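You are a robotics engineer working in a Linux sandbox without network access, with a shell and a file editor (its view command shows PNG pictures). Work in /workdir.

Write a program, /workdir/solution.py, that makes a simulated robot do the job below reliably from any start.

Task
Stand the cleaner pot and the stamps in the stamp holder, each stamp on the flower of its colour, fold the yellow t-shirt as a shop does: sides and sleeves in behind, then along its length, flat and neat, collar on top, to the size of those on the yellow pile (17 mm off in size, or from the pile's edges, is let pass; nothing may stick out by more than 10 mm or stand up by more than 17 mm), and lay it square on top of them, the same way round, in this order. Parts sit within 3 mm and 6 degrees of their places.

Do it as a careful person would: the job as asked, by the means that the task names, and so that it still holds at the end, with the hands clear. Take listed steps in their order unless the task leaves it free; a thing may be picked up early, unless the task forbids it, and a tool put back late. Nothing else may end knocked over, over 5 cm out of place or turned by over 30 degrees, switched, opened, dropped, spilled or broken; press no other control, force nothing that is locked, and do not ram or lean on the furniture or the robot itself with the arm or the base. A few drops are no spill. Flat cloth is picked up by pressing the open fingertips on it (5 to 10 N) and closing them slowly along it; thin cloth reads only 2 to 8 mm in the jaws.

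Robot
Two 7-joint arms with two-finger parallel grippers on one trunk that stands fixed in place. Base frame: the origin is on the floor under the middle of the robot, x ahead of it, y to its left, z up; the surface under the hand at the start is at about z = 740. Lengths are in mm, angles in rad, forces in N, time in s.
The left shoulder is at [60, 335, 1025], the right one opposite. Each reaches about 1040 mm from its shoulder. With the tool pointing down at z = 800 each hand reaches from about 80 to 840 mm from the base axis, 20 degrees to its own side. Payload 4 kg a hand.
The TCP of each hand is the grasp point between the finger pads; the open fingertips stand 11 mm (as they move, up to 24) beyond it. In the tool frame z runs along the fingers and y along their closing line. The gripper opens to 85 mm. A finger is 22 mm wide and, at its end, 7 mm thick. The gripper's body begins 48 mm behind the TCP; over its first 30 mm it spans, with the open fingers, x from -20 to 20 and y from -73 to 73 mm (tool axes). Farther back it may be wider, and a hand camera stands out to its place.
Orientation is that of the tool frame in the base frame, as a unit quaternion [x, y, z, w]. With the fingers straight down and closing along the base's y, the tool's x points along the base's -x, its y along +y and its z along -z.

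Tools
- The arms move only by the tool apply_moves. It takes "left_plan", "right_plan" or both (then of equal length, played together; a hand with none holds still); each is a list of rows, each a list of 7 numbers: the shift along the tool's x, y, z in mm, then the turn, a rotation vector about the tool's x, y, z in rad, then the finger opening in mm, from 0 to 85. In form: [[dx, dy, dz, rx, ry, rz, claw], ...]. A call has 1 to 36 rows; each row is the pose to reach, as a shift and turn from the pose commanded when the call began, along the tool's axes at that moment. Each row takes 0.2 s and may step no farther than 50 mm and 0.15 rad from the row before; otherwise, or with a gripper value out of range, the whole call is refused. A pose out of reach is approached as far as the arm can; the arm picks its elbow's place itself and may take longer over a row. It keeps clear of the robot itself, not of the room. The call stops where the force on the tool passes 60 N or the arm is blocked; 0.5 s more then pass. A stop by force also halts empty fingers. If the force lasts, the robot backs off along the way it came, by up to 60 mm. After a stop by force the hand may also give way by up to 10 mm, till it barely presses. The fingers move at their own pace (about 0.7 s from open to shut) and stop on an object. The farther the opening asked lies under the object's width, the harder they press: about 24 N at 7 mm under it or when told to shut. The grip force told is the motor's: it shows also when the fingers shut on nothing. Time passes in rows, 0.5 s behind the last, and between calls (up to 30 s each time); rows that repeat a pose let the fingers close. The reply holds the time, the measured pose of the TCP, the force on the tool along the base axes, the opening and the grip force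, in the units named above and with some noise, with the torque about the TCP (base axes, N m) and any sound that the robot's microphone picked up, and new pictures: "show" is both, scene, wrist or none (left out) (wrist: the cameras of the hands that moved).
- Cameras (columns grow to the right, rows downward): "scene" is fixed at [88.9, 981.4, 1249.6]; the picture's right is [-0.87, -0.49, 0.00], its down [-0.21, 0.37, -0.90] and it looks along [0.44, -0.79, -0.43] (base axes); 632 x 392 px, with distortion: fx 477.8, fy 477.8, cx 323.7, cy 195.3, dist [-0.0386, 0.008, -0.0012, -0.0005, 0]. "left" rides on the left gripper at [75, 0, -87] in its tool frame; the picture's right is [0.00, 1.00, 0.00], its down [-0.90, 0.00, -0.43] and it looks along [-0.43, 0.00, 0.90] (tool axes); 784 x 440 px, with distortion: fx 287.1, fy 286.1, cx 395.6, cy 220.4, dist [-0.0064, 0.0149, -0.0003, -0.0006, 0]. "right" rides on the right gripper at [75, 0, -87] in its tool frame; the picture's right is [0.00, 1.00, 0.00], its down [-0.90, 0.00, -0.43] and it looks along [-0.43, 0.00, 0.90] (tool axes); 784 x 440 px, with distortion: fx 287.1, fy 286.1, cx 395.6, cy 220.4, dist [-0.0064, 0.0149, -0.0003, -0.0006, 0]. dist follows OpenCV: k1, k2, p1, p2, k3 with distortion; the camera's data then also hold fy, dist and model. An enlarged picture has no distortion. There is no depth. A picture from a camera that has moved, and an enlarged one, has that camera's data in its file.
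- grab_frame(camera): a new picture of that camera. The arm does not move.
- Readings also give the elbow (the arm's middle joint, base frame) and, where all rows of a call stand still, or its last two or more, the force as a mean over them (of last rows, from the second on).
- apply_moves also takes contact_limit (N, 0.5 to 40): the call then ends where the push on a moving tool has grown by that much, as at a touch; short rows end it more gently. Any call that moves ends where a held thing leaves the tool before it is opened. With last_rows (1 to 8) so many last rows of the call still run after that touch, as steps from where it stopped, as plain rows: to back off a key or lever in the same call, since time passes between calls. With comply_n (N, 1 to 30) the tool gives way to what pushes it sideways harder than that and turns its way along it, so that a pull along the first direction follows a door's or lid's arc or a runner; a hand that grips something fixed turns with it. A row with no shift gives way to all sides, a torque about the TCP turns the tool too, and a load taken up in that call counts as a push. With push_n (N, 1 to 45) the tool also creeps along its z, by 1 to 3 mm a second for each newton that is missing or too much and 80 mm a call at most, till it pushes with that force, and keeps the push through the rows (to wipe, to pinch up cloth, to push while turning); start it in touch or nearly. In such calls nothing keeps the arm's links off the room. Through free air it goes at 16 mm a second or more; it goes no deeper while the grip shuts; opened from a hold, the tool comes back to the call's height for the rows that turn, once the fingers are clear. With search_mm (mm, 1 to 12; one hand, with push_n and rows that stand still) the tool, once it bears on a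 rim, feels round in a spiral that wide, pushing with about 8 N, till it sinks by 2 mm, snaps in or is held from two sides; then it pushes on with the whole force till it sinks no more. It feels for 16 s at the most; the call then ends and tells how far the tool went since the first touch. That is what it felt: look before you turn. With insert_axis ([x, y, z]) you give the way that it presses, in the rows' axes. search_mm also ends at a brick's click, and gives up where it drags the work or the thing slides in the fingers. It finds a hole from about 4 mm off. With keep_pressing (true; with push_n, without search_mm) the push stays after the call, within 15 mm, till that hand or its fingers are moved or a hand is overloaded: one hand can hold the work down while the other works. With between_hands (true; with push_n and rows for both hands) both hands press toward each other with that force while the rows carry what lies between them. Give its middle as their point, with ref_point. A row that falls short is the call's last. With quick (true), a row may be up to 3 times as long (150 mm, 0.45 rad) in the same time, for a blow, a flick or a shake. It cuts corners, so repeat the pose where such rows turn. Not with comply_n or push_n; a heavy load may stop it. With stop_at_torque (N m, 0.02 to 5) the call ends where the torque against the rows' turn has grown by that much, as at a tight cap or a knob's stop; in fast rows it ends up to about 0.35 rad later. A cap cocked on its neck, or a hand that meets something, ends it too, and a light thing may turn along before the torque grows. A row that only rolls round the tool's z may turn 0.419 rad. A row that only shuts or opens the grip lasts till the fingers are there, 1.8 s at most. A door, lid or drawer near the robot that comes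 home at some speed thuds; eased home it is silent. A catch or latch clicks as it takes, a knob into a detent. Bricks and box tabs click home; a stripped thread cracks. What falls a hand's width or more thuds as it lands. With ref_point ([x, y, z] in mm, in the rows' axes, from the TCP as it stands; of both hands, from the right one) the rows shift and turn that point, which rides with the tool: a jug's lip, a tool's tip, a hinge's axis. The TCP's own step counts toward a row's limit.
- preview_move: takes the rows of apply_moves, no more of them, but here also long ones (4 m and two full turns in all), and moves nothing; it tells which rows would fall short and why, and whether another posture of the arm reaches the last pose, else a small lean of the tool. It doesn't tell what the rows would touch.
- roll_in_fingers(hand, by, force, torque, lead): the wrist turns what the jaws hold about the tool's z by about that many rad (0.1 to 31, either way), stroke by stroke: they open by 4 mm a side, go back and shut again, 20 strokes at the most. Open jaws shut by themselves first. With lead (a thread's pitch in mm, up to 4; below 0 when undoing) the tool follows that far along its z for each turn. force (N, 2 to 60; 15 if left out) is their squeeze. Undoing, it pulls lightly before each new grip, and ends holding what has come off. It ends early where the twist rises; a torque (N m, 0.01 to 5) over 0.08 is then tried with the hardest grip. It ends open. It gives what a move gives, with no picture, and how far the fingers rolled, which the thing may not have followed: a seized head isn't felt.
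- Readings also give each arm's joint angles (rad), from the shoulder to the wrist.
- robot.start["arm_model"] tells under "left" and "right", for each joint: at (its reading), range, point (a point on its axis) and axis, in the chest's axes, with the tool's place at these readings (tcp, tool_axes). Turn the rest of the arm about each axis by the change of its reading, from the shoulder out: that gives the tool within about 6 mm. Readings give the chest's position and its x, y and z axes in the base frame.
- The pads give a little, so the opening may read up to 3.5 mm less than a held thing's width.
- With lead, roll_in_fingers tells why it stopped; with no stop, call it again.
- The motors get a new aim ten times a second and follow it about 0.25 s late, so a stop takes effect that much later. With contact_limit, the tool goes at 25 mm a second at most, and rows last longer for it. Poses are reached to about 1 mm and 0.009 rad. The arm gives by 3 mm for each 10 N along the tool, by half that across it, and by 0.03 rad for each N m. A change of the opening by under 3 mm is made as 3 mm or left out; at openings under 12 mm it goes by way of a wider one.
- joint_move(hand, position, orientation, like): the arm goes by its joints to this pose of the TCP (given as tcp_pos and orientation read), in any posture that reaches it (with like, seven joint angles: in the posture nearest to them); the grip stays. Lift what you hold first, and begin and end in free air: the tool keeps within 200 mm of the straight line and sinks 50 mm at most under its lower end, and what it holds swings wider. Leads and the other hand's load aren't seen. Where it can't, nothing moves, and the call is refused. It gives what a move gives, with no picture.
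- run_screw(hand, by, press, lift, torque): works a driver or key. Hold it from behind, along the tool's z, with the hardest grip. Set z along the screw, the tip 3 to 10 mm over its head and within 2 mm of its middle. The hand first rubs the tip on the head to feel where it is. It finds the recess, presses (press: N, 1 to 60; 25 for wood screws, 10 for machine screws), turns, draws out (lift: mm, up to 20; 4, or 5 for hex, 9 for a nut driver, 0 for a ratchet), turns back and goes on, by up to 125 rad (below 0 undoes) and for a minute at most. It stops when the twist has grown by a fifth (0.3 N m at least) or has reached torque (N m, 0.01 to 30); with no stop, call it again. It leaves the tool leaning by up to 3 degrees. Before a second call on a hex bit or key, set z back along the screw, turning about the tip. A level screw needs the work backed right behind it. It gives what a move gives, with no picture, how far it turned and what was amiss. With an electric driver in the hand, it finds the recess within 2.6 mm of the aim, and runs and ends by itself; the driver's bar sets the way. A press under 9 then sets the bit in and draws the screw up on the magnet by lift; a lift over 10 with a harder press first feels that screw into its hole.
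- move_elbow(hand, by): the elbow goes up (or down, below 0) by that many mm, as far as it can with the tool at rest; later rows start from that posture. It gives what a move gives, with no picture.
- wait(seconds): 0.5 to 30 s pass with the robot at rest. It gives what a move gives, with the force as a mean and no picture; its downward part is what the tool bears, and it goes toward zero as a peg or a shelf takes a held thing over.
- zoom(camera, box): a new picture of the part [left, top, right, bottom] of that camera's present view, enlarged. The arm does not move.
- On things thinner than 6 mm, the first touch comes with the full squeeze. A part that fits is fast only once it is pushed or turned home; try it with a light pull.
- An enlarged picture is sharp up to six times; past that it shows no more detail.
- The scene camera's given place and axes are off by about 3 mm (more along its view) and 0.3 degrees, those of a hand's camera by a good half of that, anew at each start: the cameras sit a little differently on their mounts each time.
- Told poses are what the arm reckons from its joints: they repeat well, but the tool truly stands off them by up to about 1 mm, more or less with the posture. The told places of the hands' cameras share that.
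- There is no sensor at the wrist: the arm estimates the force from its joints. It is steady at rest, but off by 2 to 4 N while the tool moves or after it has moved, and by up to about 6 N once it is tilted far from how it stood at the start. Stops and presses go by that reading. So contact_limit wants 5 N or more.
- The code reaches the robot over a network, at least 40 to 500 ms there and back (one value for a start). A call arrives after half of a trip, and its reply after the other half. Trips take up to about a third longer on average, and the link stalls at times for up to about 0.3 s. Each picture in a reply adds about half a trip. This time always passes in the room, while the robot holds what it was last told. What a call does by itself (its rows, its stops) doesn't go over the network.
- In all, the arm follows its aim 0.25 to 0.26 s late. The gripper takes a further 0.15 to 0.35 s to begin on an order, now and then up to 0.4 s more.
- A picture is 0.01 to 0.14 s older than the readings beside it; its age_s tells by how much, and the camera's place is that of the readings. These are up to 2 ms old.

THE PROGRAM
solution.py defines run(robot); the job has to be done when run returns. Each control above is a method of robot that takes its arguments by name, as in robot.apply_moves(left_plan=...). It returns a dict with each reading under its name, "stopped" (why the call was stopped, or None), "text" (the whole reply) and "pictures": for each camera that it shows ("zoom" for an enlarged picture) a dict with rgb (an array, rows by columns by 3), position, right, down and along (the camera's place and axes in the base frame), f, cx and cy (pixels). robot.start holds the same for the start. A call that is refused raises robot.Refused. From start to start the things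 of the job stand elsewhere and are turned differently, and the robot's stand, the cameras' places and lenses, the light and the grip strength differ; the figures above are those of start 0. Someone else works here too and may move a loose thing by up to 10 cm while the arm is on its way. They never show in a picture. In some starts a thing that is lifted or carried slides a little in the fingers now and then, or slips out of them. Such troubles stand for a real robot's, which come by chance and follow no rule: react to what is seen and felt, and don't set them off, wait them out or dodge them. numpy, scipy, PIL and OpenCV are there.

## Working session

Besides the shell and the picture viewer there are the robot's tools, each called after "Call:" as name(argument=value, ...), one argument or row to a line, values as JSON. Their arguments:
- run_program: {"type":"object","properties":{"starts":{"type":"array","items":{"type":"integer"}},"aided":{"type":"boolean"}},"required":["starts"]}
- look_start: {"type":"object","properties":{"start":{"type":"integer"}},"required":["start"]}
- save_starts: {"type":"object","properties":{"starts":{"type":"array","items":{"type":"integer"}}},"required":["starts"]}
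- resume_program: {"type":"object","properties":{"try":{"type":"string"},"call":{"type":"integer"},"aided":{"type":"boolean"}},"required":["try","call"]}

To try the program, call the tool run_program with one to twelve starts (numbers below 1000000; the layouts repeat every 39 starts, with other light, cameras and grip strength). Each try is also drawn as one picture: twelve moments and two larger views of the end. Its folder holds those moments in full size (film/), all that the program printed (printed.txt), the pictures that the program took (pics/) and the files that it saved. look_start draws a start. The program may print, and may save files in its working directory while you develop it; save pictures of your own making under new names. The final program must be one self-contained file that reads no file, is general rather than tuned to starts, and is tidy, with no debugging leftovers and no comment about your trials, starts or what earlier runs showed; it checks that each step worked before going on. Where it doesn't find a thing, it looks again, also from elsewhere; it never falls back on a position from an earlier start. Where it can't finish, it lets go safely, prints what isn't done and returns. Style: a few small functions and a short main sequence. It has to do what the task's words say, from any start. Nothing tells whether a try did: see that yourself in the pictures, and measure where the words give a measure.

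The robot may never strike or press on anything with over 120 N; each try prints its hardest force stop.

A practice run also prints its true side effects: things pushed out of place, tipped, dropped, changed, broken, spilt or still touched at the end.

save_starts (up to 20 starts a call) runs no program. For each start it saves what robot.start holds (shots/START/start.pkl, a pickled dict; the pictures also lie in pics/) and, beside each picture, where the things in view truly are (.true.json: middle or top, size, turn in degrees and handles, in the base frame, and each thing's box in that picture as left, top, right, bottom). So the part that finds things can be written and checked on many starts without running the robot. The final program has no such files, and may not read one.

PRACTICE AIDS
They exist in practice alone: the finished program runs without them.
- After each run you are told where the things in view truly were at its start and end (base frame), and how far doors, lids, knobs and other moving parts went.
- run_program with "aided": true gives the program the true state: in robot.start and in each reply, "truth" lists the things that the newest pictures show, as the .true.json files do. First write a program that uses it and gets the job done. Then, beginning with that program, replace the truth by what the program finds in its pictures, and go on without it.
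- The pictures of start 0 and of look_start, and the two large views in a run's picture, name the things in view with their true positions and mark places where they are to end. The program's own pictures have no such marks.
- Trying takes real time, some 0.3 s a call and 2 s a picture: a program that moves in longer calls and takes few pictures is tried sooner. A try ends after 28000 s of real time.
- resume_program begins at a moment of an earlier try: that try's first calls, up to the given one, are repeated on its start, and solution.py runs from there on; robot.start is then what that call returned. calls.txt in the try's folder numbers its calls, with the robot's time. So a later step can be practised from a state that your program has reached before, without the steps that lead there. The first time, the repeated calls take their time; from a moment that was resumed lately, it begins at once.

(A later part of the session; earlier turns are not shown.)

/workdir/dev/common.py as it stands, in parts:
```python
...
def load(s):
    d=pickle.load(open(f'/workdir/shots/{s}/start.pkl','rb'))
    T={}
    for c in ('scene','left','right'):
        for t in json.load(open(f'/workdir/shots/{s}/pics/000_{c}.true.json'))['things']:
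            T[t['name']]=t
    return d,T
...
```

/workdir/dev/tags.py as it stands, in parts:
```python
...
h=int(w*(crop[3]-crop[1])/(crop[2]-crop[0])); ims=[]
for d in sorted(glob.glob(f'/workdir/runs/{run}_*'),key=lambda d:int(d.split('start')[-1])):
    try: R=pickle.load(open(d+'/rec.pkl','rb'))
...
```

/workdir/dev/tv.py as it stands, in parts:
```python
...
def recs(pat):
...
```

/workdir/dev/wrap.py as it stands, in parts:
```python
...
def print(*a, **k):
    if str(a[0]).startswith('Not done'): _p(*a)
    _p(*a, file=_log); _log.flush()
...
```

```bash
cd /workdir && cat dev/task1.py; cat dev/mock.py; nproc; wc -l dev/*.py
```

```text
class Thing:
    """The pot or a stamp: its height, where it is gripped, how wide it is there, and where it was last seen."""

    def __init__(self, name):
        self.name, self.is_pot, self.place = name, name == "pot", None
        self.solid, self.top, self.waist, self.width = (POT, 58, 32, 40.5) if self.is_pot else (BLOCK, 48, 23, 23.7)
        self.label, self.ahead = ("cleaner pot", 70) if self.is_pot else (name + " stamp", -130)

    def grip(self, place, lean):
        p = pose(place(z=self.waist + 12), place.angle + 180, self.width + (30 if self.is_pot else 22), lean * heading(place.angle))
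        return backed(p, -12)

    def turns(self, arm, place):
        """The ways round in which the thing may stand at a place, the handiest first."""
        ahead = bearing(place.origin - arm.shoulder)
        angles = ahead + np.array([0, 30, -30, 60, -60]) if self.is_pot else [wrap(place.angle, 180)]
        return [Place(place.origin, a) for a in angles]

    def plan(self, arm, sources, targets):
        """The least lean of the hand with which it reaches both a source and a target: strain, lean, source, target."""
        def best(places, lean):
            return min(((max(0, *(arm.strain(raised(self.grip(p, lean), z)) for z in (0, LIFT))), p) for p in places), key=lambda b: b[0])
        plans = [(best(sources, lean), best(targets, lean), lean) for lean in TILTS[:90:3] if lean > -25]
        return min(((max(a[0], b[0]), lean, a[1], b[1]) for a, b, lean in plans), key=lambda plan: plan[0])

    def spot(self, cam, holder):
        return spot_pot(cam, holder) if self.is_pot else spot_stamp(cam, self.name, holder)

    def fit(self, cam, near, holder=None):
        """The exact place in a close picture, or None. With the holder given, near may be rough."""
        if holder and self.is_pot:
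            near = spot_pot(cam, holder, near)
        if near is None:
            return None
        share, place = fit_stamp(cam, near) if holder and not self.is_pot else fit_outline(cam, self.solid, near, 8 if self.is_pot else 5)
        return place if share > 0.4 and (self.is_pot or knob_colour(cam, place) == self.name) else None

    def is_held(self, rig, hand):
        return abs(rig.width(hand) - self.width) < 3.5


class Holder:
    def __init__(self, rig):
        self.rig = rig
        self.find()
        cam = rig.look("left", self.place(), 125)
        _, fitted = fit_outline(cam, HOLDER, self.place, 5, any_height=True)
        rig.nearer["left"] += (TABLE - fitted.origin[2]) / cam["along"][2]
        score, colours, self.place = max((read_labels(cam, self.place.moved(turn=a)) for a in (0, 90, 180, -90)), key=lambda r: r[0])
        if score < 0.15:
            raise Undone("the flowers in the stamp holder cannot be made out")
        self.pockets = dict(zip(["pot"] + colours, [POT_POCKET] + POCKETS))
        self.refit(rig.look("left", self.place(), 125))

    def find(self, angle=0.0):
        for _ in range(3):
            rough = self.rig.search(["left"], spot_holder, "stamp holder")
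            self.place = Place(rough.origin, angle + wrap(rough.angle - angle, 90))
            self.rig.travel(left=self.rig.arms["left"].viewpoint(self.place(), 290))
            if self.refit(self.rig.look("left", self.place(), 125), 12):
                return
        raise Undone("the stamp holder cannot be made out")

    def refit(self, cam, reach=6):
        share, place = fit_outline(cam, HOLDER, self.place, reach)
        if share > 0.25:
            self.place = place
        return share > 0.25

    def pocket(self, thing):
        return self.place.moved(*self.pockets[thing.name], POCKET_FLOOR)


LIFT = 78


def carried(p, source, target):
    """The pose that a hand comes to as what it holds goes from one place to another."""
    turn = Place((0, 0, 0), target.angle - source.angle)
    return pose(target(*source.local(p[:3]), p[2] - source.origin[2]), p[5] + turn.angle, p[6], turn(*p[3:5]))


def held_place(rig, hand, thing, place, p):
    """Where the thing is now, which was at a place when the hand had the pose p."""
    now = rig.at(hand)
    near = Place(now[:3] + (turn_of(now) * turn_of(p).inv()).apply(place.origin - p[:3]), place.angle + now[5] - p[5])
    share, fitted = fit_outline(rig.look(hand, near(z=15), 40), thing.solid, near, 4)
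    return fitted if share > 0.15 else near


def pick(rig, hand, thing, targets, holder):
    """Lifts a thing. Gives the place where it hangs and the target that suits the grip, or None if it was not there."""
    arm = rig.arms[hand]
    rig.travel(**{hand: arm.eased(pose(thing.place(z=thing.top + 55), 180 + thing.turns(arm, thing.place)[0].angle * thing.is_pot, 85))})
    place = thing.fit(rig.look(hand, thing.place(z=25), 60), thing.place, holder)
    if place is None:
        return None
    _, lean, source, target = thing.plan(arm, thing.turns(arm, place), targets)
    rig.go({hand: [raised(thing.grip(source, lean), z) for z in (LIFT, thing.top - thing.waist + 12)]})
    place = thing.fit(rig.look(hand, source(z=25), 50), source)
    if place is None:
        return None
    place = Place(place.origin, source.angle if thing.is_pot else place.angle)
    grip = thing.grip(place, lean)
    if not rig.go({hand: [raised(grip, thing.top - thing.waist + 8), grip]}, contact_limit=12):
        return None
    rig.go({hand: [raised(grip, claw=0)] * 2})
    gripped = rig.at(hand)
    if not (thing.is_held(rig, hand) and rig.go({hand: raised(gripped, LIFT)}) and thing.is_held(rig, hand)):
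        rig.go({hand: [raised(rig.at(hand), claw=grip[6])] * 2})
        return None
    held = held_place(rig, hand, thing, place, gripped)
    return Place(held.origin, place.angle if thing.is_pot else held.angle), target


def lower(rig, hand, p, above):
    """Lowers a hand gently till what it holds touches. Gives how far above the pose that was."""
    rig.go({hand: [raised(rig.at(hand), 5), raised(p, above), raised(p, above)]})
    rig.go({hand: raised(p, above)})
    rig.go({hand: raised(p, -3)}, step=1.5, contact_limit=6)
    return rig.at(hand)[2] - p[2]


def seat(rig, thing, p):
    """Lowers a thing into its pocket; where it rests on the rim, tries a little to each side."""
    for shift in (0, (-1.2, 0, 0), (0, -1.2, 0), (0, 1.2, 0), (1.2, 0, 0)):
        above = lower(rig, "left", moved(p, shift), 14)
        if above < 4 or above > 11:
            break
    return above < 4 and thing.is_held(rig, "left")


def release(rig, hand, thing):
    p = raised(rig.at(hand), claw=thing.width + (20 if thing.is_pot else 12))
    rig.go({hand: [p, p, raised(p, 45), rig.arms[hand].eased(raised(p, LIFT))]})


def set_down(rig, hand, thing, p, place):
    rig.travel(**{hand: raised(p, LIFT)})
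    if thing.is_held(rig, hand):
        lower(rig, hand, p, 12)
        thing.place = place
    release(rig, hand, thing)


def bring_nearer(rig, thing, holder):
    """The right hand puts a thing on a bare patch of table that the left one reaches too."""
    shoulders = [a.shoulder for a in rig.arms.values()]
    patch = rig.search(["right"], lambda cam: spot_bare_patch(cam, shoulders, holder.place), "room for the " + thing.label, (holder.place(-170)[0], 40, 540))
    picked, thing.place = pick(rig, "right", thing, thing.turns(rig.arms["right"], patch), holder.place), None
    if picked:
        set_down(rig, "right", thing, carried(rig.at("right"), *picked), patch)


def insert(rig, thing, holder):
    """The left hand takes a thing to its pocket. If it does not sink in there, it is put back. True if it stands in it."""
    source = thing.place
    picked, thing.place = pick(rig, "left", thing, [holder.pocket(thing)], holder.place), None
    if picked is None:
        return False
    held, lifted = picked[0], rig.at("left")
    rig.travel(left=raised(carried(lifted, held, holder.pocket(thing)), LIFT - POCKET_FLOOR))
    found = holder.refit(rig.look("left"))
    if found and thing.is_held(rig, "left") and seat(rig, thing, carried(lifted, held, holder.pocket(thing))):
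        release(rig, "left", thing)
        return True
    set_down(rig, "left", thing, raised(lifted, -LIFT), source)
    holder.find(holder.place.angle)
    return False


def stand_in_holder(rig, thing, holder):
    left = rig.arms["left"]
    for _ in range(8):
        hands = HANDS[::-1] if thing.is_pot else HANDS
        thing.place = thing.place or rig.search(hands, lambda cam: thing.spot(cam, holder.place), thing.label, (holder.place(thing.ahead)[0], 335, 540))
        if np.linalg.norm((thing.place.origin - left.shoulder)[:2]) > 870:
            bring_nearer(rig, thing, holder)
        elif insert(rig, thing, holder):
            return
    raise Undone(f"the {thing.label} does not go into the holder")


def fill_holder(rig):
    holder = Holder(rig)
    for name in holder.pockets:
        stand_in_holder(rig, Thing(name), holder)
    return holder.place
"""Kinematic dry run (vision replaced by truth, no physics): exceptions, strain, hand spacing. mock.py N.. ; env PILE=dx,dy,angle"""
import sys,os,json,inspect,collections
sys.path.insert(0,'/workdir/dev'); os.chdir('/tmp')
exec(''.join(open(f'/workdir/dev/{f}.py').read() for f in ('lib','vis','task1','task2')))
from common import load
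np.set_printoptions(precision=0,suppress=True,linewidth=200)
PILES={12:(612,-565,22),27:(571,-552,-18),4:(575,-456),8:(415,-313),9:(455,-300),17:(519,-502,-8),18:(591,-323,15),21:(519,-497,-13),26:(427,-479,-9),32:(471,-427),34:(479,-421,-9),0:(490,-423),2:(499,-511),5:(414,-280),7:(490,-391),13:(629,-352),15:(530,-450),23:(656,-569,15),24:(636,-485,-25),31:(501,-329),37:(564,-310),38:(479,-368)}
if os.path.exists('/workdir/dev/piles.json'): PILES.update({int(k):v for k,v in json.load(open('/workdir/dev/piles.json')).items()})
class Mock:
    class Refused(Exception): pass
    def __init__(s,n):
        s.start,s.T=load(n); s.lay=json.load(open('/workdir/dev/layouts.json'))[str(n)]; s.n=n
        s.r=dict(s.start,stopped=None,text=''); s.arms={h:Arm(s.start,h) for h in HANDS}; s.worst=collections.defaultdict(float); s.w=6; s.close={}
    def set(s,h,p,R):
        s.r[h+'_tcp_pos']=list(p); s.r[h+'_orientation']=list(R.as_quat()); s.r[h+'_joint angles']=[0]*7
    def apply_moves(s,**k):
        where='/'.join(f.function for f in inspect.stack(0)[::-1][3:-1] if f.function not in('go','follow','run','fold_shirt','fill_holder','stand_in_holder','<genexpr>')); body={}
        for h in HANDS:
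            rows=np.array(k.get(h+'_plan',[[0]*6+[s.r[h+'_width']]]*len(k.get('left_plan') or k['right_plan']))); assert len(rows)<=36
            d=np.diff(np.vstack([np.zeros(7),rows]),axis=0); assert np.linalg.norm(d[:,:3],axis=1).max()<=50.01,d
            R=Rotation.from_quat(s.r[h+'_orientation']); p=np.array(s.r[h+'_tcp_pos']); arm=s.arms[h]; body[h]=[]
            for r in rows:
                Q=R*Rotation.from_rotvec(r[3:6]); z=Q.apply(Z); c=p+R.apply(r[:3]); tilt=heading(bearing(z))*np.degrees(np.arccos(min(1,-z[2])))
                x=(Rotation.from_rotvec(np.radians([-tilt[1],tilt[0],0]))*Q).apply([-1,0,0]); P_=pose(c+24*z,bearing(x),0,tilt)
                if h+'_plan' in k:
                    for key,v in (('strain',arm.strain(P_)-12),('roll',abs(wrap(P_[5]-arm.middle_yaw(P_)))-150),('tilt',np.hypot(*tilt[:2])-55)): s.worst[where,h,key]=max(s.worst[where,h,key],v)
                body[h].append(c+Q.apply([(0,0,10),(0,30,-60),(0,-30,-60),(60,0,-95),(0,0,-120),(0,0,-180),(0,0,-240),(0,0,-309)]))
            if h+'_plan' in k: s.set(h,p+R.apply(rows[-1,:3]),R*Rotation.from_rotvec(rows[-1,3:6])); s.r[h+'_width']=max(s.w,rows[-1,6])
        rad=np.array([12,25,25,35,42,45,48,60])
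        gap=min((np.linalg.norm(a[:,None]-b[None],axis=2)-rad[:,None]-rad[None]).min() for a,b in zip(*body.values()))
        s.worst[where,'','near']=max(s.worst[where,'','near'],25-gap)
        s.r['time']+=.5+.2*len(rows); return dict(s.r)
    def joint_move(s,hand,position,orientation,like): s.set(hand,position,Rotation.from_quat(orientation)); return dict(s.r)
def rect(place,poly):
    U,V=np.meshgrid(np.arange(-20,470.,1.5),np.arange(-130,270.,1.5),indexing='ij')
    m=cv2.fillPoly(np.zeros(U.shape,np.uint8),[((np.array(poly)+(20,130))/1.5)[:,::-1].astype(np.int32)],1)>0
    return Cloth(place(U[m],V[m]),place)
def main(n):
    global spot_edge,spot_holder,fit_outline,read_labels,spot_bare_patch,spot_pile,fit_pile,fit_shirt,measure
    M=Mock(n); xs,ys=M.lay[:2]; H=Place((xs+45,ys+400,740)); at={}
    pl=[float(v) for v in os.environ['PILE'].split(',')] if 'PILE' in os.environ else None
    pile=Place((xs+pl[0],ys+pl[1],775),pl[2]) if pl else Place((*PILES.get(n,(xs-80,ys-380))[:2],775),(*PILES.get(n,(0,0)),0)[2])
    Rig.look=lambda *a,**k:dict(along=-Z); spot_holder=lambda c:H; spot_edge=lambda c:xs+45-314; fit_outline=lambda c,s,p,*a,**k:(1,p)
    read_labels=lambda c,p:(1-abs(p.angle),['purple','pink','orange','red','blue','green'],p); spot_bare_patch=lambda *a:Place((xs-190,ys-250,740) if xs<650 else (xs-130,ys+200,740))
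    def spot(t,c,h):
        M.w=t.width; k=next((v for k,v in M.T.items() if k.startswith('cleaner' if t.is_pot else t.name)),None) or dict(centre=[xs+200,ys-300] if t.is_pot else [xs-150,ys+400],yaw=-90)
        at[t.name]=Place((*k['centre'][:2],740),k['yaw']+90); return at[t.name]
    Thing.spot=spot; Thing.fit=lambda t,c,near,holder=None:Place(near.origin,at[t.name].angle) if holder else near
    def pile_(c): M.w=6; return pile
    spot_pile=pile_; fit_pile=lambda c,r:pile; fit_shirt=lambda c,r=None:Place((xs,ys,740),9)
    def measure(rig,hand,place,length,across,pile,height=6):
        rig.view(hand,place(length/2,np.mean(across),height),1.35*np.ptp(across)+30)
        if length<300: return rect(place,[(0,-92),(0,92),(215,92),(215,70),(224,53),(215,0),(224,-53),(215,-70),(215,-92)])
        if across[1]<200: return rect(place,[(5,-95),(5,88),(425,88),(430,70),(440,50),(430,0),(440,-55),(415,-95)])
        return rect(place,[(5,-100),(4,155),(264,155),(252,194),(346,242),(412,130),(455,45),(440,-8),(455,-60),(425,-92)])
    global pinch
    p0=pinch
    def pinch(rig,g,*a,**k):
        if os.environ.get('V'): print('  ',{h:(p[:6],rig.arms[h].wrist(p)) for h,p in g.items()})
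        return p0(rig,g,*a,**k)
    run(M); pinch=p0; print(n,(xs,ys),pile.origin[:2],'t',round(M.r['time']),{'.'.join(k):round(v) for k,v in M.worst.items() if v>0})
for n in map(int,sys.argv[1:]): main(n)
2
   198 dev/base.py
    31 dev/c1.py
    37 dev/common.py
    38 dev/dbg.py
    16 dev/e1.py
    27 dev/e2.py
    60 dev/e3.py
    99 dev/e4.py
   109 dev/e5.py
    32 dev/e6.py
   106 dev/e7.py
   101 dev/e8.py
    10 dev/lg.py
   258 dev/lib.py
   177 dev/lib_old.py
    62 dev/mock.py
    20 dev/piles.py
    13 dev/plan0.py
    79 dev/s1.py
    76 dev/s2.py
    17 dev/sheet.py
    19 dev/show.py
    13 dev/sk.py
     1 dev/start7.py
    29 dev/t1.py
    11 dev/t2.py
    18 dev/t3.py
    14 dev/t4.py
    10 dev/t5.py
    37 dev/t6.py
    20 dev/t7.py
    20 dev/t8.py
    18 dev/tags.py
   190 dev/task1.py
   242 dev/task2.py
    30 dev/tv.py
     1 dev/var.py
   272 dev/vis.py
    94 dev/wrap.py
  2605 total
```

```bash
cd /workdir && cat dev/show.py dev/sk.py dev/lg.py; python3 dev/lg.py 019 'onpile'; python3 dev/show.py 3 520 019:snap@-1
```

```text
"""show.py cols w RUN_START:n,n,.. | RUN:tagsuffix[k]  [crop=l,t,r,b]"""
exec(open('/workdir/dev/tv.py').read())
items=[]; crop=None
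for a in sys.argv[3:]:
    if a.startswith('crop='): crop=[int(v) for v in a[5:].split(',')]; continue
    pat,what=a.split(':'); pat=pat.replace('_','_start') if '_' in pat else pat+'_*'
    by={}
    for d,r in recs(pat): by.setdefault(d,[]).append(r)
    for d,R in by.items():
        for w in what.split(','):
            if w.isdigit(): rs=[r for r in R if r['n']==int(w)]
            else:
                tag,k=(w.split('@')+[None])[:2]; rs=[r for r in R if r['tag'].endswith(tag)]
                if k is not None: rs=rs[int(k):][:1]
            for r in rs:
                im=r['cam']['rgb']
                if crop and 'dist' in r['cam']: im=im[crop[1]:crop[3],crop[0]:crop[2]]
                items.append((f"{d.split('start')[1]} #{r['n']} {r['tag'].split('/')[-1]}",im))
w=int(sys.argv[2]); sheet(items,int(sys.argv[1]),w,crop and w*(crop[3]-crop[1])//(crop[2]-crop[0]))
"""sk.py RUN: truth of the shirt at each measure/snap, in the strip's or pile's axes"""
exec(open('/workdir/dev/tv.py').read())
np.set_printoptions(precision=0)
last=None
for d,r in recs(sys.argv[1]+'_*'):
    if d!=last: print('==',d.split('start')[1]); last=d; prev=None
    t=next((t for t in r['truth'] or [] if t['name'].startswith('yellow')),None)
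    if not t or t['lies_open']>0.6 or not r['tag'].endswith(tuple(sys.argv[2:])): continue
    p=next((t for t in r['truth'] if t['name'].startswith('folded')),None)
    if t['top_z']>800 and p: P_=Place(p['centre'],p['yaw']+90); f=P_.local
    else: f=lambda x:np.array(x)[...,:2]
    s=f"corners {f(t['corners']).ravel()} own {f(t['own_corners']).ravel()} neck {f(t['neck'])} top {t['top_z']:.0f}".replace('.','')
    if s!=prev: print(r['n'],' '.join(s.split())); prev=s
"""lg.py RUN pattern [starts]: compact log lines"""
import sys,glob,re
for d in sorted(glob.glob(f'/workdir/runs/{sys.argv[1]}_*')):
    s=d.split('start')[1]
    if sys.argv[3:] and s not in sys.argv[3:]: continue
    L=open(d+'/log.txt').read().split('\n'); print('==',s,L[0].replace("'",''))
    for l in L[1:]:
        if re.search(sys.argv[2],l):
            l=re.sub(r'\[\d+s \d+r (#\d+)\]',r'\1',l); l=re.sub(r' elb\[[^\]]*\]','',l); l=re.sub(r'(\d)\.0\b',r'\1',l); l=re.sub(r'\s+',' ',l).replace('[ ','[').replace(', ',',').replace('->','')
            print(l[:250])
== 195 layout 0 {wipe2: 24, wipe: 20, splay: 25, lean4: 40, z4: 22, open4: 26, wipe4: 12, tilt4: 55, drag: 45}
== 197 layout 2 {wipe2: 34, wipe: 20, splay: 25, lean4: 40, z4: 22, open4: 26, wipe4: 12, tilt4: 45, drag: 45}
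onpile [105.7 -93.5 91.7 84.8 -108.9 76.4 -106.1 -108. ] hem [77.6 33.7 63.7 -41.5] neck [100.6 -8.6] 818 [[499,-511,771],-75,0]
== 200 layout 5 {wipe2: 34, wipe: 20, splay: 25, lean4: 40, z4: 32, open4: 44, wipe4: 0, tilt4: 45, drag: 45}
onpile [-108.4 -2.3 -137.3 168.1 -336.7 105.3 -307.5 25.4] hem [-173.2 126.9 -168. 180.7] neck [-281.8 127.2] 83 [[414,-280,771],-85,0]
== 202 layout 7 {wipe2: 24, wipe: 20, splay: 25, lean4: 40, z4: 28, open4: 40, wipe4: 12, tilt4: 55, drag: 45}
onpile [87.6 -98.6 95.8 89.4 -107.9 86.2 -104.9 -90.9] hem [71. 28.2 68.9 -46.4] neck [105.4 -6.3] 820 [[490,-391,771],-71,0]
== 207 layout 12 {wipe2: 24, wipe: 20, splay: 25, lean4: 40, z4: 28, open4: 40, wipe4: 12, tilt4: 55, drag: 45}
onpile [99.3 -93.3 84.4 75.6 -109.3 71.5 -103.3 -107.7] hem [70.3 20.7 77.5 -63.1] neck [96.1 -17.8] 824 [[612,-565,771],-68,0]
== 208 layout 13 {wipe2: 24, wipe: 20, splay: 25, lean4: 40, z4: 32, open4: 44, wipe4: 0, tilt4: 55, drag: 45}
onpile [88.8 86.1 -102.4 84.6 -92.3 -108.8 113. -78.6] hem [73.4 44.7 69.8 -26.7] neck [105.3 2.6] 823 [[629,-351,771],-103,0]
== 210 layout 15 {wipe2: 34, wipe: 20, splay: 25, lean4: 40, z4: 28, open4: 40, wipe4: 12, tilt4: 45, drag: 45}
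onpile [95.7 88.1 -105.7 85.3 -105.8 -104.3 99.2 -96.2] hem [76.8 22.4 74.7 -53. ] neck [103. -4.6] 821 [[530,-450,771],-96,0]
== 218 layout 23 {wipe2: 24, wipe: 20, splay: 25, lean4: 40, z4: 32, open4: 44, wipe4: 0, tilt4: 55, drag: 45}
== 219 layout 24 {wipe2: 34, wipe: 20, splay: 25, lean4: 40, z4: 28, open4: 40, wipe4: 12, tilt4: 45, drag: 45}
onpile [86.8 72.4 -105.8 81.3 -98.1 -106.7 107.2 -84.1] hem [66.9 35.2 73.7 -55.8] neck [101.8 -14.7] 831 [[646,-500,771],-115,0]
== 222 layout 27 {wipe2: 34, wipe: 20, splay: 25, lean4: 40, z4: 22, open4: 26, wipe4: 12, tilt4: 45, drag: 45}
== 226 layout 31 {wipe2: 34, wipe: 20, splay: 25, lean4: 40, z4: 32, open4: 44, wipe4: 0, tilt4: 45, drag: 45}
onpile [95.4 -100.2 99.3 78.3 -104.8 87.1 -102.1 -101.4] hem [75.5 22.6 77.4 -56.8] neck [107.6 -15.3] 831 [[501,-329,771],-75,0]
== 232 layout 37 {wipe2: 24, wipe: 20, splay: 25, lean4: 40, z4: 22, open4: 26, wipe4: 12, tilt4: 55, drag: 45}
onpile [97. -57.9 81.2 85.7 -110.6 74.7 -80. -97.6] hem [74.4 39.5 -60.4 69. ] neck [50.5 -2.1] 838 [[564,-310,771],-93,0]
```

View /workdir/viz/s.png

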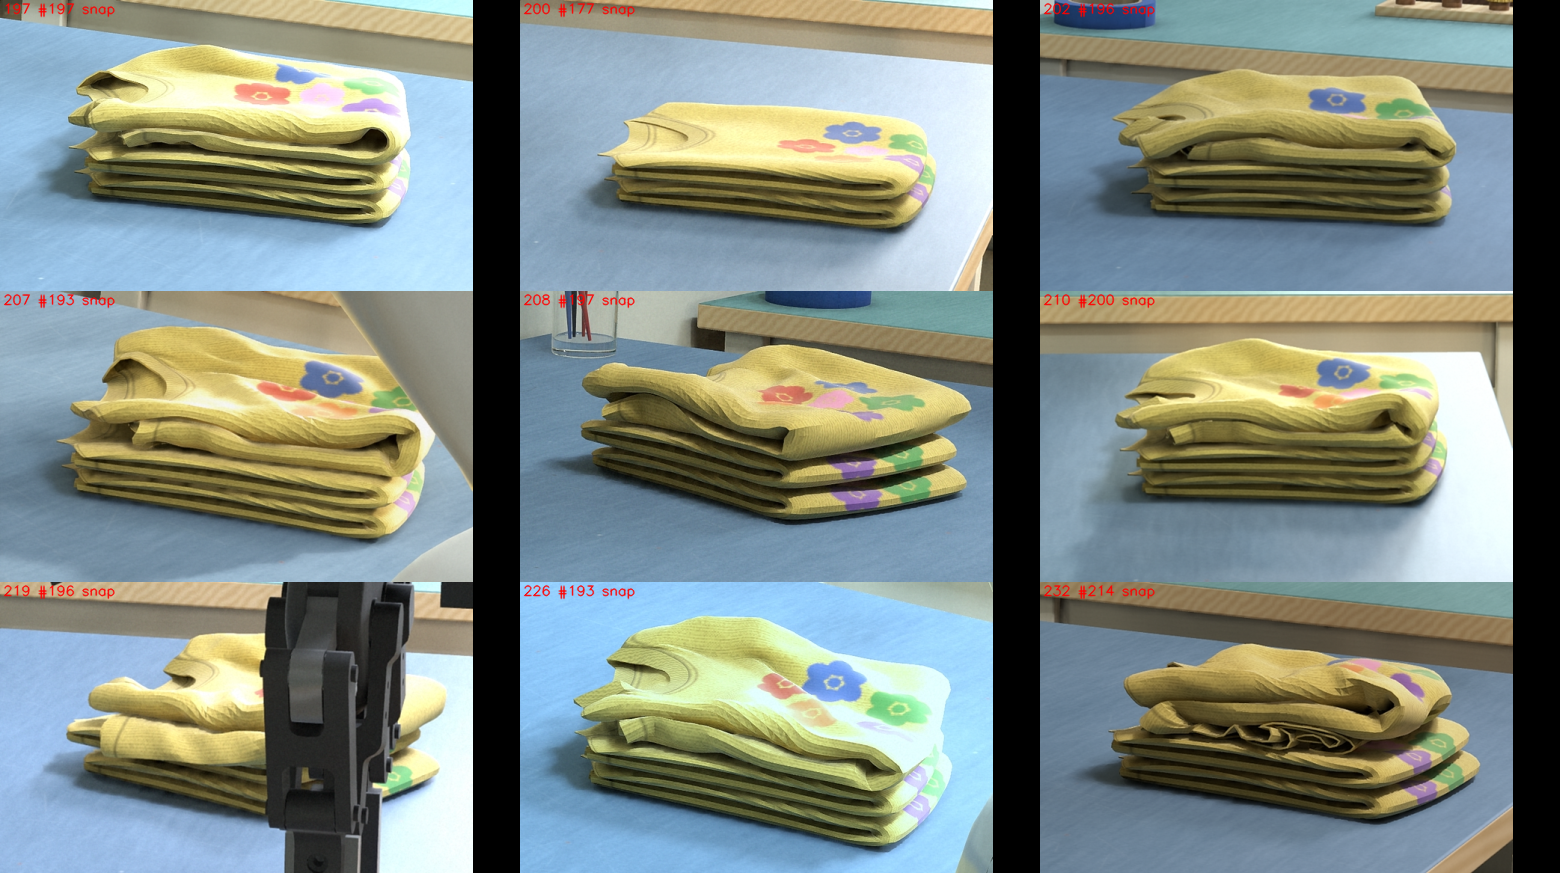

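```bash
cd /workdir && cat > dev/op4.py <<'E'
"""op4.py RUN..: last pinch, widths in the hang"""
import sys,glob,re
for run in sys.argv[1:]:
  for d in sorted(glob.glob(f'/workdir/runs/{run}_*')):
    L=open(d+'/log.txt').read().split('\n'); k=[i for i,l in enumerate(L) if l.startswith('hang')]
    if not k: continue
    h=[l for l in L[:k[0]] if ' holds ' in l][-1]; f=[l for l in L[k[0]-3:k[0]+6] if ' follow ' in l]
    s=lambda x:re.sub(r'\s+',' ',x).replace('[ ','[')
    print(d.split('start')[1],L[0].split()[1],s(re.sub(r' elb\[[^\]]*\]','',h.split('True')[-1])),'| hang',[re.findall(r' w([\d.]+)',x) for x in f])
E
python3 dev/op4.py 018 019; python3 - <<'E'
import json
L=json.load(open('/workdir/dev/layouts.json'))
print(' '.join(f"{k}:({v[0]:.0f},{v[1]:.0f})" for k,v in L.items()))
E
```

```text
156 0  l aim[11.8 8.3 271.6 60. ] got[7.7 -2. 1.6] w8.8 r aim[-12.4 13.7 271.6 60. ] got[-4.5 2.8 3.6] w8.8 | hang [['7.2', '7.6'], ['7.2', '7.6']]
158 2  l aim[12. 8.1 270.3 52. ] got[6.5 -0.7 2.1] w8.1 r aim[-12.1 10.9 270.3 52. ] got[-4.9 3.7 2.6] w7.5 | hang [['6.8', '6.5'], ['6.8', '6.5']]
161 5  l aim[8.5 14.3 271.9 60. ] got[2.1 -2.1 3.5] w8.4 r aim[-3.8 22.9 271.9 60. ] got[-5.9 8.1 6.2] w7.2 | hang [['7.2', '6.4'], ['7.6', '6.8']]
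163 7  l aim[11.9 8.1 270.6 60. ] got[8. -0.5 3.1] w7.7 r aim[-12.2 13.9 270.6 60. ] got[-6.3 5.8 5.6] w6.7 | hang [['6.7', '6.5'], ['6.7', '6.7']]
169 13  l aim[11.1 11.9 274.7 52. ] got[8.5 -1. 2.8] w8.0 r aim[-4.1 13.7 274.7 52. ] got[-5.9 4.6 4.7] w7.2 | hang [['6.8', '4.4'], ['6.8', '4.4']]
171 15  l aim[12.3 4.3 266.8 52. ] got[6. -1.1 1.4] w6.8 r aim[-8.2 14.5 266.8 52. ] got[-4.7 4.8 4.8] w8.8 | hang [['6.5', '7.7'], ['6.5', '7.7']]
180 24  l aim[12. 0.2 271.1 60. ] got[10.6 -2.9 3.1] w7.2 r aim[-6.3 13.9 271.1 60. ] got[-8.9 6.8 6. ] w9.7 | hang [['6.8', '8.4'], ['6.8', '8.4']]
187 31  l aim[9. 11. 270.1 52. ] got[11.1 -1.9 2.8] w9.2 r aim[-3. 14. 270.1 52. ] got[-7.7 4.6 6.5] w8.0 | hang [['8.4', '6.4'], ['8.4', '6.4']]
193 37  l aim[11.4 8.8 273.8 60. ] got[13.8 0.4 3.6] w6.8 r aim[1.5 23.1 273.8 60. ] got[-9.8 7.7 9.4] w7.6 | hang [['6.4', '6.8'], ['6.4', '6.8']]
197 2  l aim[11.8 3.1 275.1 64. ] got[7.9 -1.7 1.7] w8.2 r aim[-12.4 3.9 275.1 64. ] got[-4.9 3.5 2.4] w7.3 | hang [['7.3', '6.3'], ['7.3', '6.3']]
200 5  l aim[6.4 7.7 267.2 64. ] got[10.9 -1.3 2.3] w9.7 r aim[3.7 13.8 267.2 64. ] got[-7.9 8.2 6.3] w7.3 | hang [['8.4', '4.1']]
202 7  l aim[11.9 8.1 270.6 64. ] got[8.2 -1.7 1.4] w7.8 r aim[-12.1 10.9 270.6 64. ] got[-7.3 3.6 4.4] w9.2 | hang [['6.3', '8.1'], ['6.3', '8.1']]
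207 12  l aim[12. 1. 274.9 64. ] got[9.5 -2. 1.6] w7.0 r aim[-12.6 6.9 274.9 64. ] got[-6.2 2.8 2.4] w8.2 | hang [['6.2', '6.6'], ['6.2', '7.0']]
208 13  l aim[11.3 8.9 274.6 64. ] got[9.9 -1.5 3.5] w8.5 r aim[-7.1 13.5 274.6 64. ] got[-9.1 6.6 4.5] w7.6 | hang [['6.8', '6.8'], ['7.2', '6.8']]
210 15  l aim[11.6 5.9 274.2 64. ] got[7. -1.5 1.5] w8.2 r aim[-12.8 10.1 274.2 64. ] got[-5.6 2.9 2.7] w8.2 | hang [['6.5', '6.8'], ['6.8', '7.1']]
219 24  l aim[12. 1. 274.8 64. ] got[8.9 -1.4 1.3] w11.5 r aim[-10.1 13.2 274.8 64. ] got[-4.5 4.2 3.8] w9.7 | hang [['9.4', '7.6'], ['9.4', '7.6']]
226 31  l aim[11.1 11.9 274.3 64. ] got[7.2 -0.7 2.1] w8.5 r aim[-0.8 11. 274.3 64. ] got[-5.4 5.1 6.1] w7.5 | hang [['7.2', '6.4'], ['7.2', '6.4']]
232 37  l aim[11. 6.9 279.7 64. ] got[9.2 0.4 1.6] w8.0 r aim[-0.4 20.2 279.7 64. ] got[-5.9 2.6 7.3] w7.6 | hang [['6.8', '6.8'], ['6.8', '6.8']]
0:(576,1) 1:(626,51) 2:(526,-99) 3:(576,-99) 4:(626,-99) 5:(526,51) 6:(576,-99) 7:(526,1) 8:(526,1) 9:(569,41) 10:(526,-49) 11:(576,-99) 12:(676,-149) 13:(626,1) 14:(626,-49) 15:(626,-49) 16:(576,-99) 17:(576,-99) 18:(676,1) 19:(676,-49) 20:(676,1) 21:(576,-99) 22:(514,-46) 23:(726,-149) 24:(676,-99) 25:(618,-34) 26:(526,-149) 27:(626,-149) 28:(676,-49) 29:(526,-49) 30:(662,-113) 31:(576,1) 32:(576,1) 33:(626,-49) 34:(526,-99) 35:(626,-149) 36:(626,-149) 37:(676,51) 38:(576,51)
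```

```bash
cd /workdir && ls runs | tr '\n' ' '; echo; grep -l -i "left the tool\|leaves the tool\|slipped" runs/*/log.txt runs/*/calls.txt runs/*/printed.txt 2>/dev/null | tr '\n' ' '; echo; grep -h -i "left the tool\|slip" runs/01[5-9]*/log.txt | cut -c1-200 | head -20; cat dev/tv.py dev/common.py
```

```text
002_start1 004_start5 005_start5 006_start5 007_start5 008_start0 008_start13 009_start0 009_start13 009_start32 009_start34 009_start4 009_start8 010_start0 010_start10 010_start22 010_start29 010_start31 010_start32 010_start38 010_start7 010_start8 010_start9 011_start7 012_start0 012_start10 012_start13 012_start15 012_start29 012_start31 012_start32 012_start7 012_start8 013_start0 013_start2 013_start23 013_start24 013_start38 013_start5 014_start0 014_start13 014_start15 014_start2 014_start23 014_start24 014_start31 014_start37 014_start5 014_start7 015_start39 015_start41 015_start44 015_start46 015_start51 015_start52 015_start54 015_start62 015_start63 015_start66 015_start70 015_start76 016_start101 016_start102 016_start105 016_start109 016_start115 016_start78 016_start80 016_start83 016_start85 016_start90 016_start91 016_start93 017_start117 017_start119 017_start122 017_start124 017_start129 017_start130 017_start132 017_start140 017_start141 017_start144 017_start148 017_start154 018_start156 018_start158 018_start161 018_start163 018_start168 018_start169 018_start171 018_start179 018_start180 018_start183 018_start187 018_start193 019_start195 019_start197 019_start200 019_start202 019_start207 019_start208 019_start210 019_start218 019_start219 019_start222 019_start226 019_start232 
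runs/010_start10/log.txt runs/010_start9/log.txt runs/014_start13/log.txt runs/014_start23/log.txt runs/014_start5/log.txt runs/015_start46/log.txt runs/016_start91/log.txt runs/017_start119/log.txt runs/017_start124/log.txt runs/017_start129/log.txt runs/018_start161/log.txt runs/018_start163/log.txt runs/018_start180/log.txt runs/018_start193/log.txt 
  !! #146 apply_moves insert stopped in row 6 (left hand): the held thing left the tool; the commanded pose is now the measured one []
  !! #24 apply_moves bring_nearer stopped in row 5 (right hand): the held thing left the tool; the commanded pose is now the measured one []
  !! #252 apply_moves insert stopped in row 8 (left hand): the held thing left the tool; the commanded pose is now the measured one []
  !! #22 apply_moves bring_nearer/pick stopped in row 2 (right hand): the held thing left the tool; the commanded pose is now the measured one [] [134.1, 456.1, 1419.0] [395.1, -442.0, 1254.1] [419.7,
  !! #176 apply_moves fold_shirt/stack/stack stopped in row 19 (right hand): the held thing left the tool; the commanded pose is now the measured one [] [254.1, 190.1, 1371.0] [421.9, -130.0, 1101.9] 
  !! #177 apply_moves fold_shirt/stack/stack stopped in row 3 (left hand): the held thing left the tool; the commanded pose is now the measured one [] [237.0, 195.0, 1382.0] [443.8, -190.9, 1125.9] [4
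  !! #206 apply_moves fold_shirt/stack/stack stopped in row 21 (left hand): the held thing left the tool; the commanded pose is now the measured one [] [253.9, 157.0, 1355.9] [443.8, -178.0, 1107.0] [
  !! #195 apply_moves fold_shirt/stack/stack stopped in row 13 (left hand): the held thing left the tool; the commanded pose is now the measured one [] [285.1, 240.1, 1369.1] [378.1, -67.0, 1106.9] [3
  !! #176 apply_moves fold_shirt/stack/stack stopped in row 22 (right hand): the held thing left the tool; the commanded pose is now the measured one [] [236.2, 155.9, 1365.1] [427.8, -139.0, 1097.9] 
  !! #210 apply_moves fold_shirt/stack/stack stopped in row 19 (left hand): the held thing left the tool; the commanded pose is now the measured one [] [280.9, 193.9, 1356.1] [440.0, -164.0, 1095.9] [
  !! #210 apply_moves fold_shirt/stack/stack stopped in row 20 (left hand): the held thing left the tool; the commanded pose is now the measured one [] [285.1, 214.1, 1361.0] [408.0, -110.9, 1112.9] [
import sys,glob,pickle,time,numpy as np,cv2,os
sys.path.insert(0,'/workdir/dev'); os.chdir('/tmp')
exec(''.join(open(f'/workdir/dev/{f}.py').read() for f in ('lib','vis','task1','task2')))
np.set_printoptions(precision=1,suppress=True,linewidth=200)
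def load_rec(d):
    R=[]
    with open(d+'/rec.pkl','rb') as f:
        while True:
            try: x=pickle.load(f)
            except EOFError: return R
            R+=x if isinstance(x,list) else [x]
def recs(pat):
    for d in sorted(glob.glob('/workdir/runs/'+pat)):
        if not os.path.exists(d+'/rec.pkl'): continue
        gain={}
        for i,r in enumerate(load_rec(d)):
            c=r['cam']
            if 'gain' not in c and r['tag']!='snap':
                hand=r['hand']='right' if i==1 or r['tag'] in('pot','pot held','down','strip','final') else 'left'
                gain.setdefault(hand,white_balance(c['rgb'])); c['gain']=exposed(c['rgb'],gain[hand]); c['claw']=85 if r['tag'] in ('survey','holder','end','down','strip','packet','final') else 45
            r['T']={t['name'].split()[0] if 'stamp holder' not in t['name'] else 'holder':t for t in (r['truth'] or [])[::-1]}
            yield d.split('/')[-1],r
def sheet(items,cols,w,h=None,name='s'):
    h=h or w*440//784; ims=[]
    for label,a in items:
        a=a[...,::-1] if a.dtype==np.uint8 else np.clip(a[...,::-1]*255,0,255).astype(np.uint8)
        s=min(w/a.shape[1],h/a.shape[0]); a=cv2.resize(np.ascontiguousarray(a),None,fx=s,fy=s,interpolation=cv2.INTER_AREA)[:h,:w]; im=np.zeros((h,w,3),np.uint8); im[:a.shape[0],:a.shape[1]]=a
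        cv2.putText(im,label,(3,13),0,.45,(0,0,255),1,cv2.LINE_AA); ims.append(im)
    while len(ims)%cols: ims.append(np.zeros_like(ims[0]))
    cv2.imwrite(f'/workdir/viz/{name}.png',np.vstack([np.hstack(ims[i:i+cols]) for i in range(0,len(ims),cols)]))
import pickle, json, numpy as np, cv2
def load(s):
    d=pickle.load(open(f'/workdir/shots/{s}/start.pkl','rb'))
    T={}
    for c in ('scene','left','right'):
        for t in json.load(open(f'/workdir/shots/{s}/pics/000_{c}.true.json'))['things']:
            T[t['name']]=t
    return d,T
def save(name,rgb):
    cv2.imwrite('/workdir/viz/'+name,rgb[...,::-1])
def pic(path):
    p=json.load(open(path+'.json'))
    p={k:(np.array(v,float) if isinstance(v,list) else v) for k,v in p.items()}
    p['rgb']=cv2.imread(path+'.png')[...,::-1].copy()
    return p
def project(p,X):
    d=np.asarray(X,float)-p['position']
    z=d@p['along']; x=d@p['right']/z; y=d@p['down']/z
    k1,k2,p1,p2,k3=p.get('dist',np.zeros(5)); r2=x*x+y*y
    s=1+r2*(k1+r2*(k2+r2*k3))
    return np.stack([p['cx']+p['f']*(x*s+2*p1*x*y+p2*(r2+2*x*x)),p['cy']+p.get('fy',p['f'])*(y*s+p1*(r2+2*y*y)+2*p2*x*y)],-1)
def ortho(p,c,ang,half,z,res=1.0,grid=50):
    a=np.radians(ang); u=np.array([np.cos(a),np.sin(a),0]); v=np.array([-np.sin(a),np.cos(a),0])
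    U,V=np.meshgrid(np.arange(half[0],-half[0],-res),np.arange(half[1],-half[1],-res),indexing='ij')
    X=np.array([c[0],c[1],z])+U[...,None]*u+V[...,None]*v
    m=project(p,X).astype(np.float32)
    im=cv2.remap(p['rgb'],m[...,0],m[...,1],cv2.INTER_CUBIC)
    if grid:
        for k in range(-int(half[0]//grid),int(half[0]//grid)+1):
            r=int(round((half[0]-k*grid)/res)); 
            if r<im.shape[0]: im[r,::3]=(255,0,0) if k==0 else 0
            cv2.putText(im,str(k*grid),(0,r),0,.35,(255,255,255))
        for k in range(-int(half[1]//grid),int(half[1]//grid)+1):
            r=int(round((half[1]-k*grid)/res))
            if r<im.shape[1]: im[::3,r]=(255,0,0) if k==0 else 0
            cv2.putText(im,str(k*grid),(r,10),0,.35,(255,255,255))
    return im
```

```bash
cd /workdir && grep -H -i "left the tool" runs/01[4-9]*/log.txt | cut -c1-150; sed -n '174,179p' runs/018_start161/calls.txt | cut -c1-300; grep -A3 -B3 "#176" runs/018_start161/log.txt | cut -c1-260
```

```text
runs/014_start13/log.txt:  !! stopped in row 5 (right hand): the held thing left the tool; the commanded pose is now the measured one []
runs/014_start23/log.txt:pinch (19.2, array([ 4.8,  0.5, 12.8])) (12.9, array([-4.3,  2.4, 12.8])) stopped in row 12 (right hand): the held thing left
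runs/014_start5/log.txt:  !! stopped in row 3 (left hand): the held thing left the tool; the commanded pose is now the measured one []
runs/015_start46/log.txt:  !! #146 apply_moves insert stopped in row 6 (left hand): the held thing left the tool; the commanded pose is now the measur
runs/016_start91/log.txt:  !! #24 apply_moves bring_nearer stopped in row 5 (right hand): the held thing left the tool; the commanded pose is now the 
runs/016_start91/log.txt:  !! #252 apply_moves insert stopped in row 8 (left hand): the held thing left the tool; the commanded pose is now the measur
runs/017_start119/log.txt:  !! #22 apply_moves bring_nearer/pick stopped in row 2 (right hand): the held thing left the tool; the commanded pose is no
runs/017_start124/log.txt:  !! #176 apply_moves fold_shirt/stack/stack stopped in row 19 (right hand): the held thing left the tool; the commanded pos
runs/017_start129/log.txt:  !! #177 apply_moves fold_shirt/stack/stack stopped in row 3 (left hand): the held thing left the tool; the commanded pose 
runs/017_start129/log.txt:  !! #206 apply_moves fold_shirt/stack/stack stopped in row 21 (left hand): the held thing left the tool; the commanded pose
runs/018_start161/log.txt:  !! #195 apply_moves fold_shirt/stack/stack stopped in row 13 (left hand): the held thing left the tool; the commanded pose
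runs/018_start163/log.txt:  !! #176 apply_moves fold_shirt/stack/stack stopped in row 22 (right hand): the held thing left the tool; the commanded pos
runs/018_start180/log.txt:  !! #210 apply_moves fold_shirt/stack/stack stopped in row 19 (left hand): the held thing left the tool; the commanded pose
runs/018_start193/log.txt:  !! #210 apply_moves fold_shirt/stack/stack stopped in row 20 (left hand): the held thing left the tool; the commanded pose
174 299.7 s apply_moves
175 304.8 s apply_moves
176 305.0 s grab_frame
177 310.1 s apply_moves
178 311.4 s apply_moves
179 315.3 s apply_moves
[264s 391r #167] find_shirt  -> P(298.1,14.2,740,9.0) 
[281s 499r #170] holds  -> True l aim[  5.9   0.9 189.   30. ] got[ 0.2 -1.4  2.9] w4.4 elb[ 244  190 1376] r aim[ 16.8   2.7 189.   30. ] got[1.8 0.6 5.2] w4.0 elb[ 396  -90 1109]
[293s 714r #172] follow  -> True l[387.8 277.4 752.4   3.3  -3.2  89.8] w3.6 r[390.3 -89.7 751.7  23.3  -9.2  90.1] w3.6
[305s 741r #176] measure  -> Cloth P(480.0,307.4,740,-90.0) area 113498 u -1..428 v 14:-102..149 106:-99..151 198:-99..152 291:-96..226 383:-99..167 ends -74:3..424 0:2..421 74:-1..418 [759.0]
[305s 741r #176] lies_flat  -> True 
[315s 782r #179] holds  -> True l aim[ 0.  0. 90. 36.] got[-14.1  -0.5   2.2] w2.8 elb[ 386  366 1289] r aim[  0.8   2.9 254.   36. ] got[-15.2   4.3   2.5] w2.8 elb[ 450 -217 1133]
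[319s 814r #180] follow  -> True l[525.2 296.1 747.2  13.7   2.5  90.2] w2.4 r[455.7 -12.5 753.5  31.3  -7.3 254.2] w2.8
[330s 845r #184] measure  -> Cloth P(478.5,311.0,740,-90.6) area 80300 u -2..430 v 13:-98..93 106:-94..96 199:-95..95 292:-92..94 385:-95..89 ends -74:4..421 0:4..422 74:-4..421 [773.0]
```

```bash
cd /workdir && cat > /tmp/a.py <<'E'
exec(open('/workdir/dev/tv.py').read())
seen=set()
for d,r in recs('01[3-9]_*'):
    for t in r['truth'] or []:
        if ('stamp' in t['name'] or 'cleaner' in t['name']) and abs(t.get('tilt',0))>20 and (d,t['name']) not in seen:
            seen.add((d,t['name'])); print(d,r['n'],r['tag'],{k:v for k,v in t.items() if k not in('box',)})
E
python3 /tmp/a.py | cut -c1-330
```

```text
Traceback (most recent call last):
  File "/tmp/a.py", line 6, in <module>
    seen.add((d,t['name'])); print(d,r['n'],r['tag'],{k:v for k,v in t.items() if k not in('box',)})
                                     ~^^^^^
KeyError: 'n'
```

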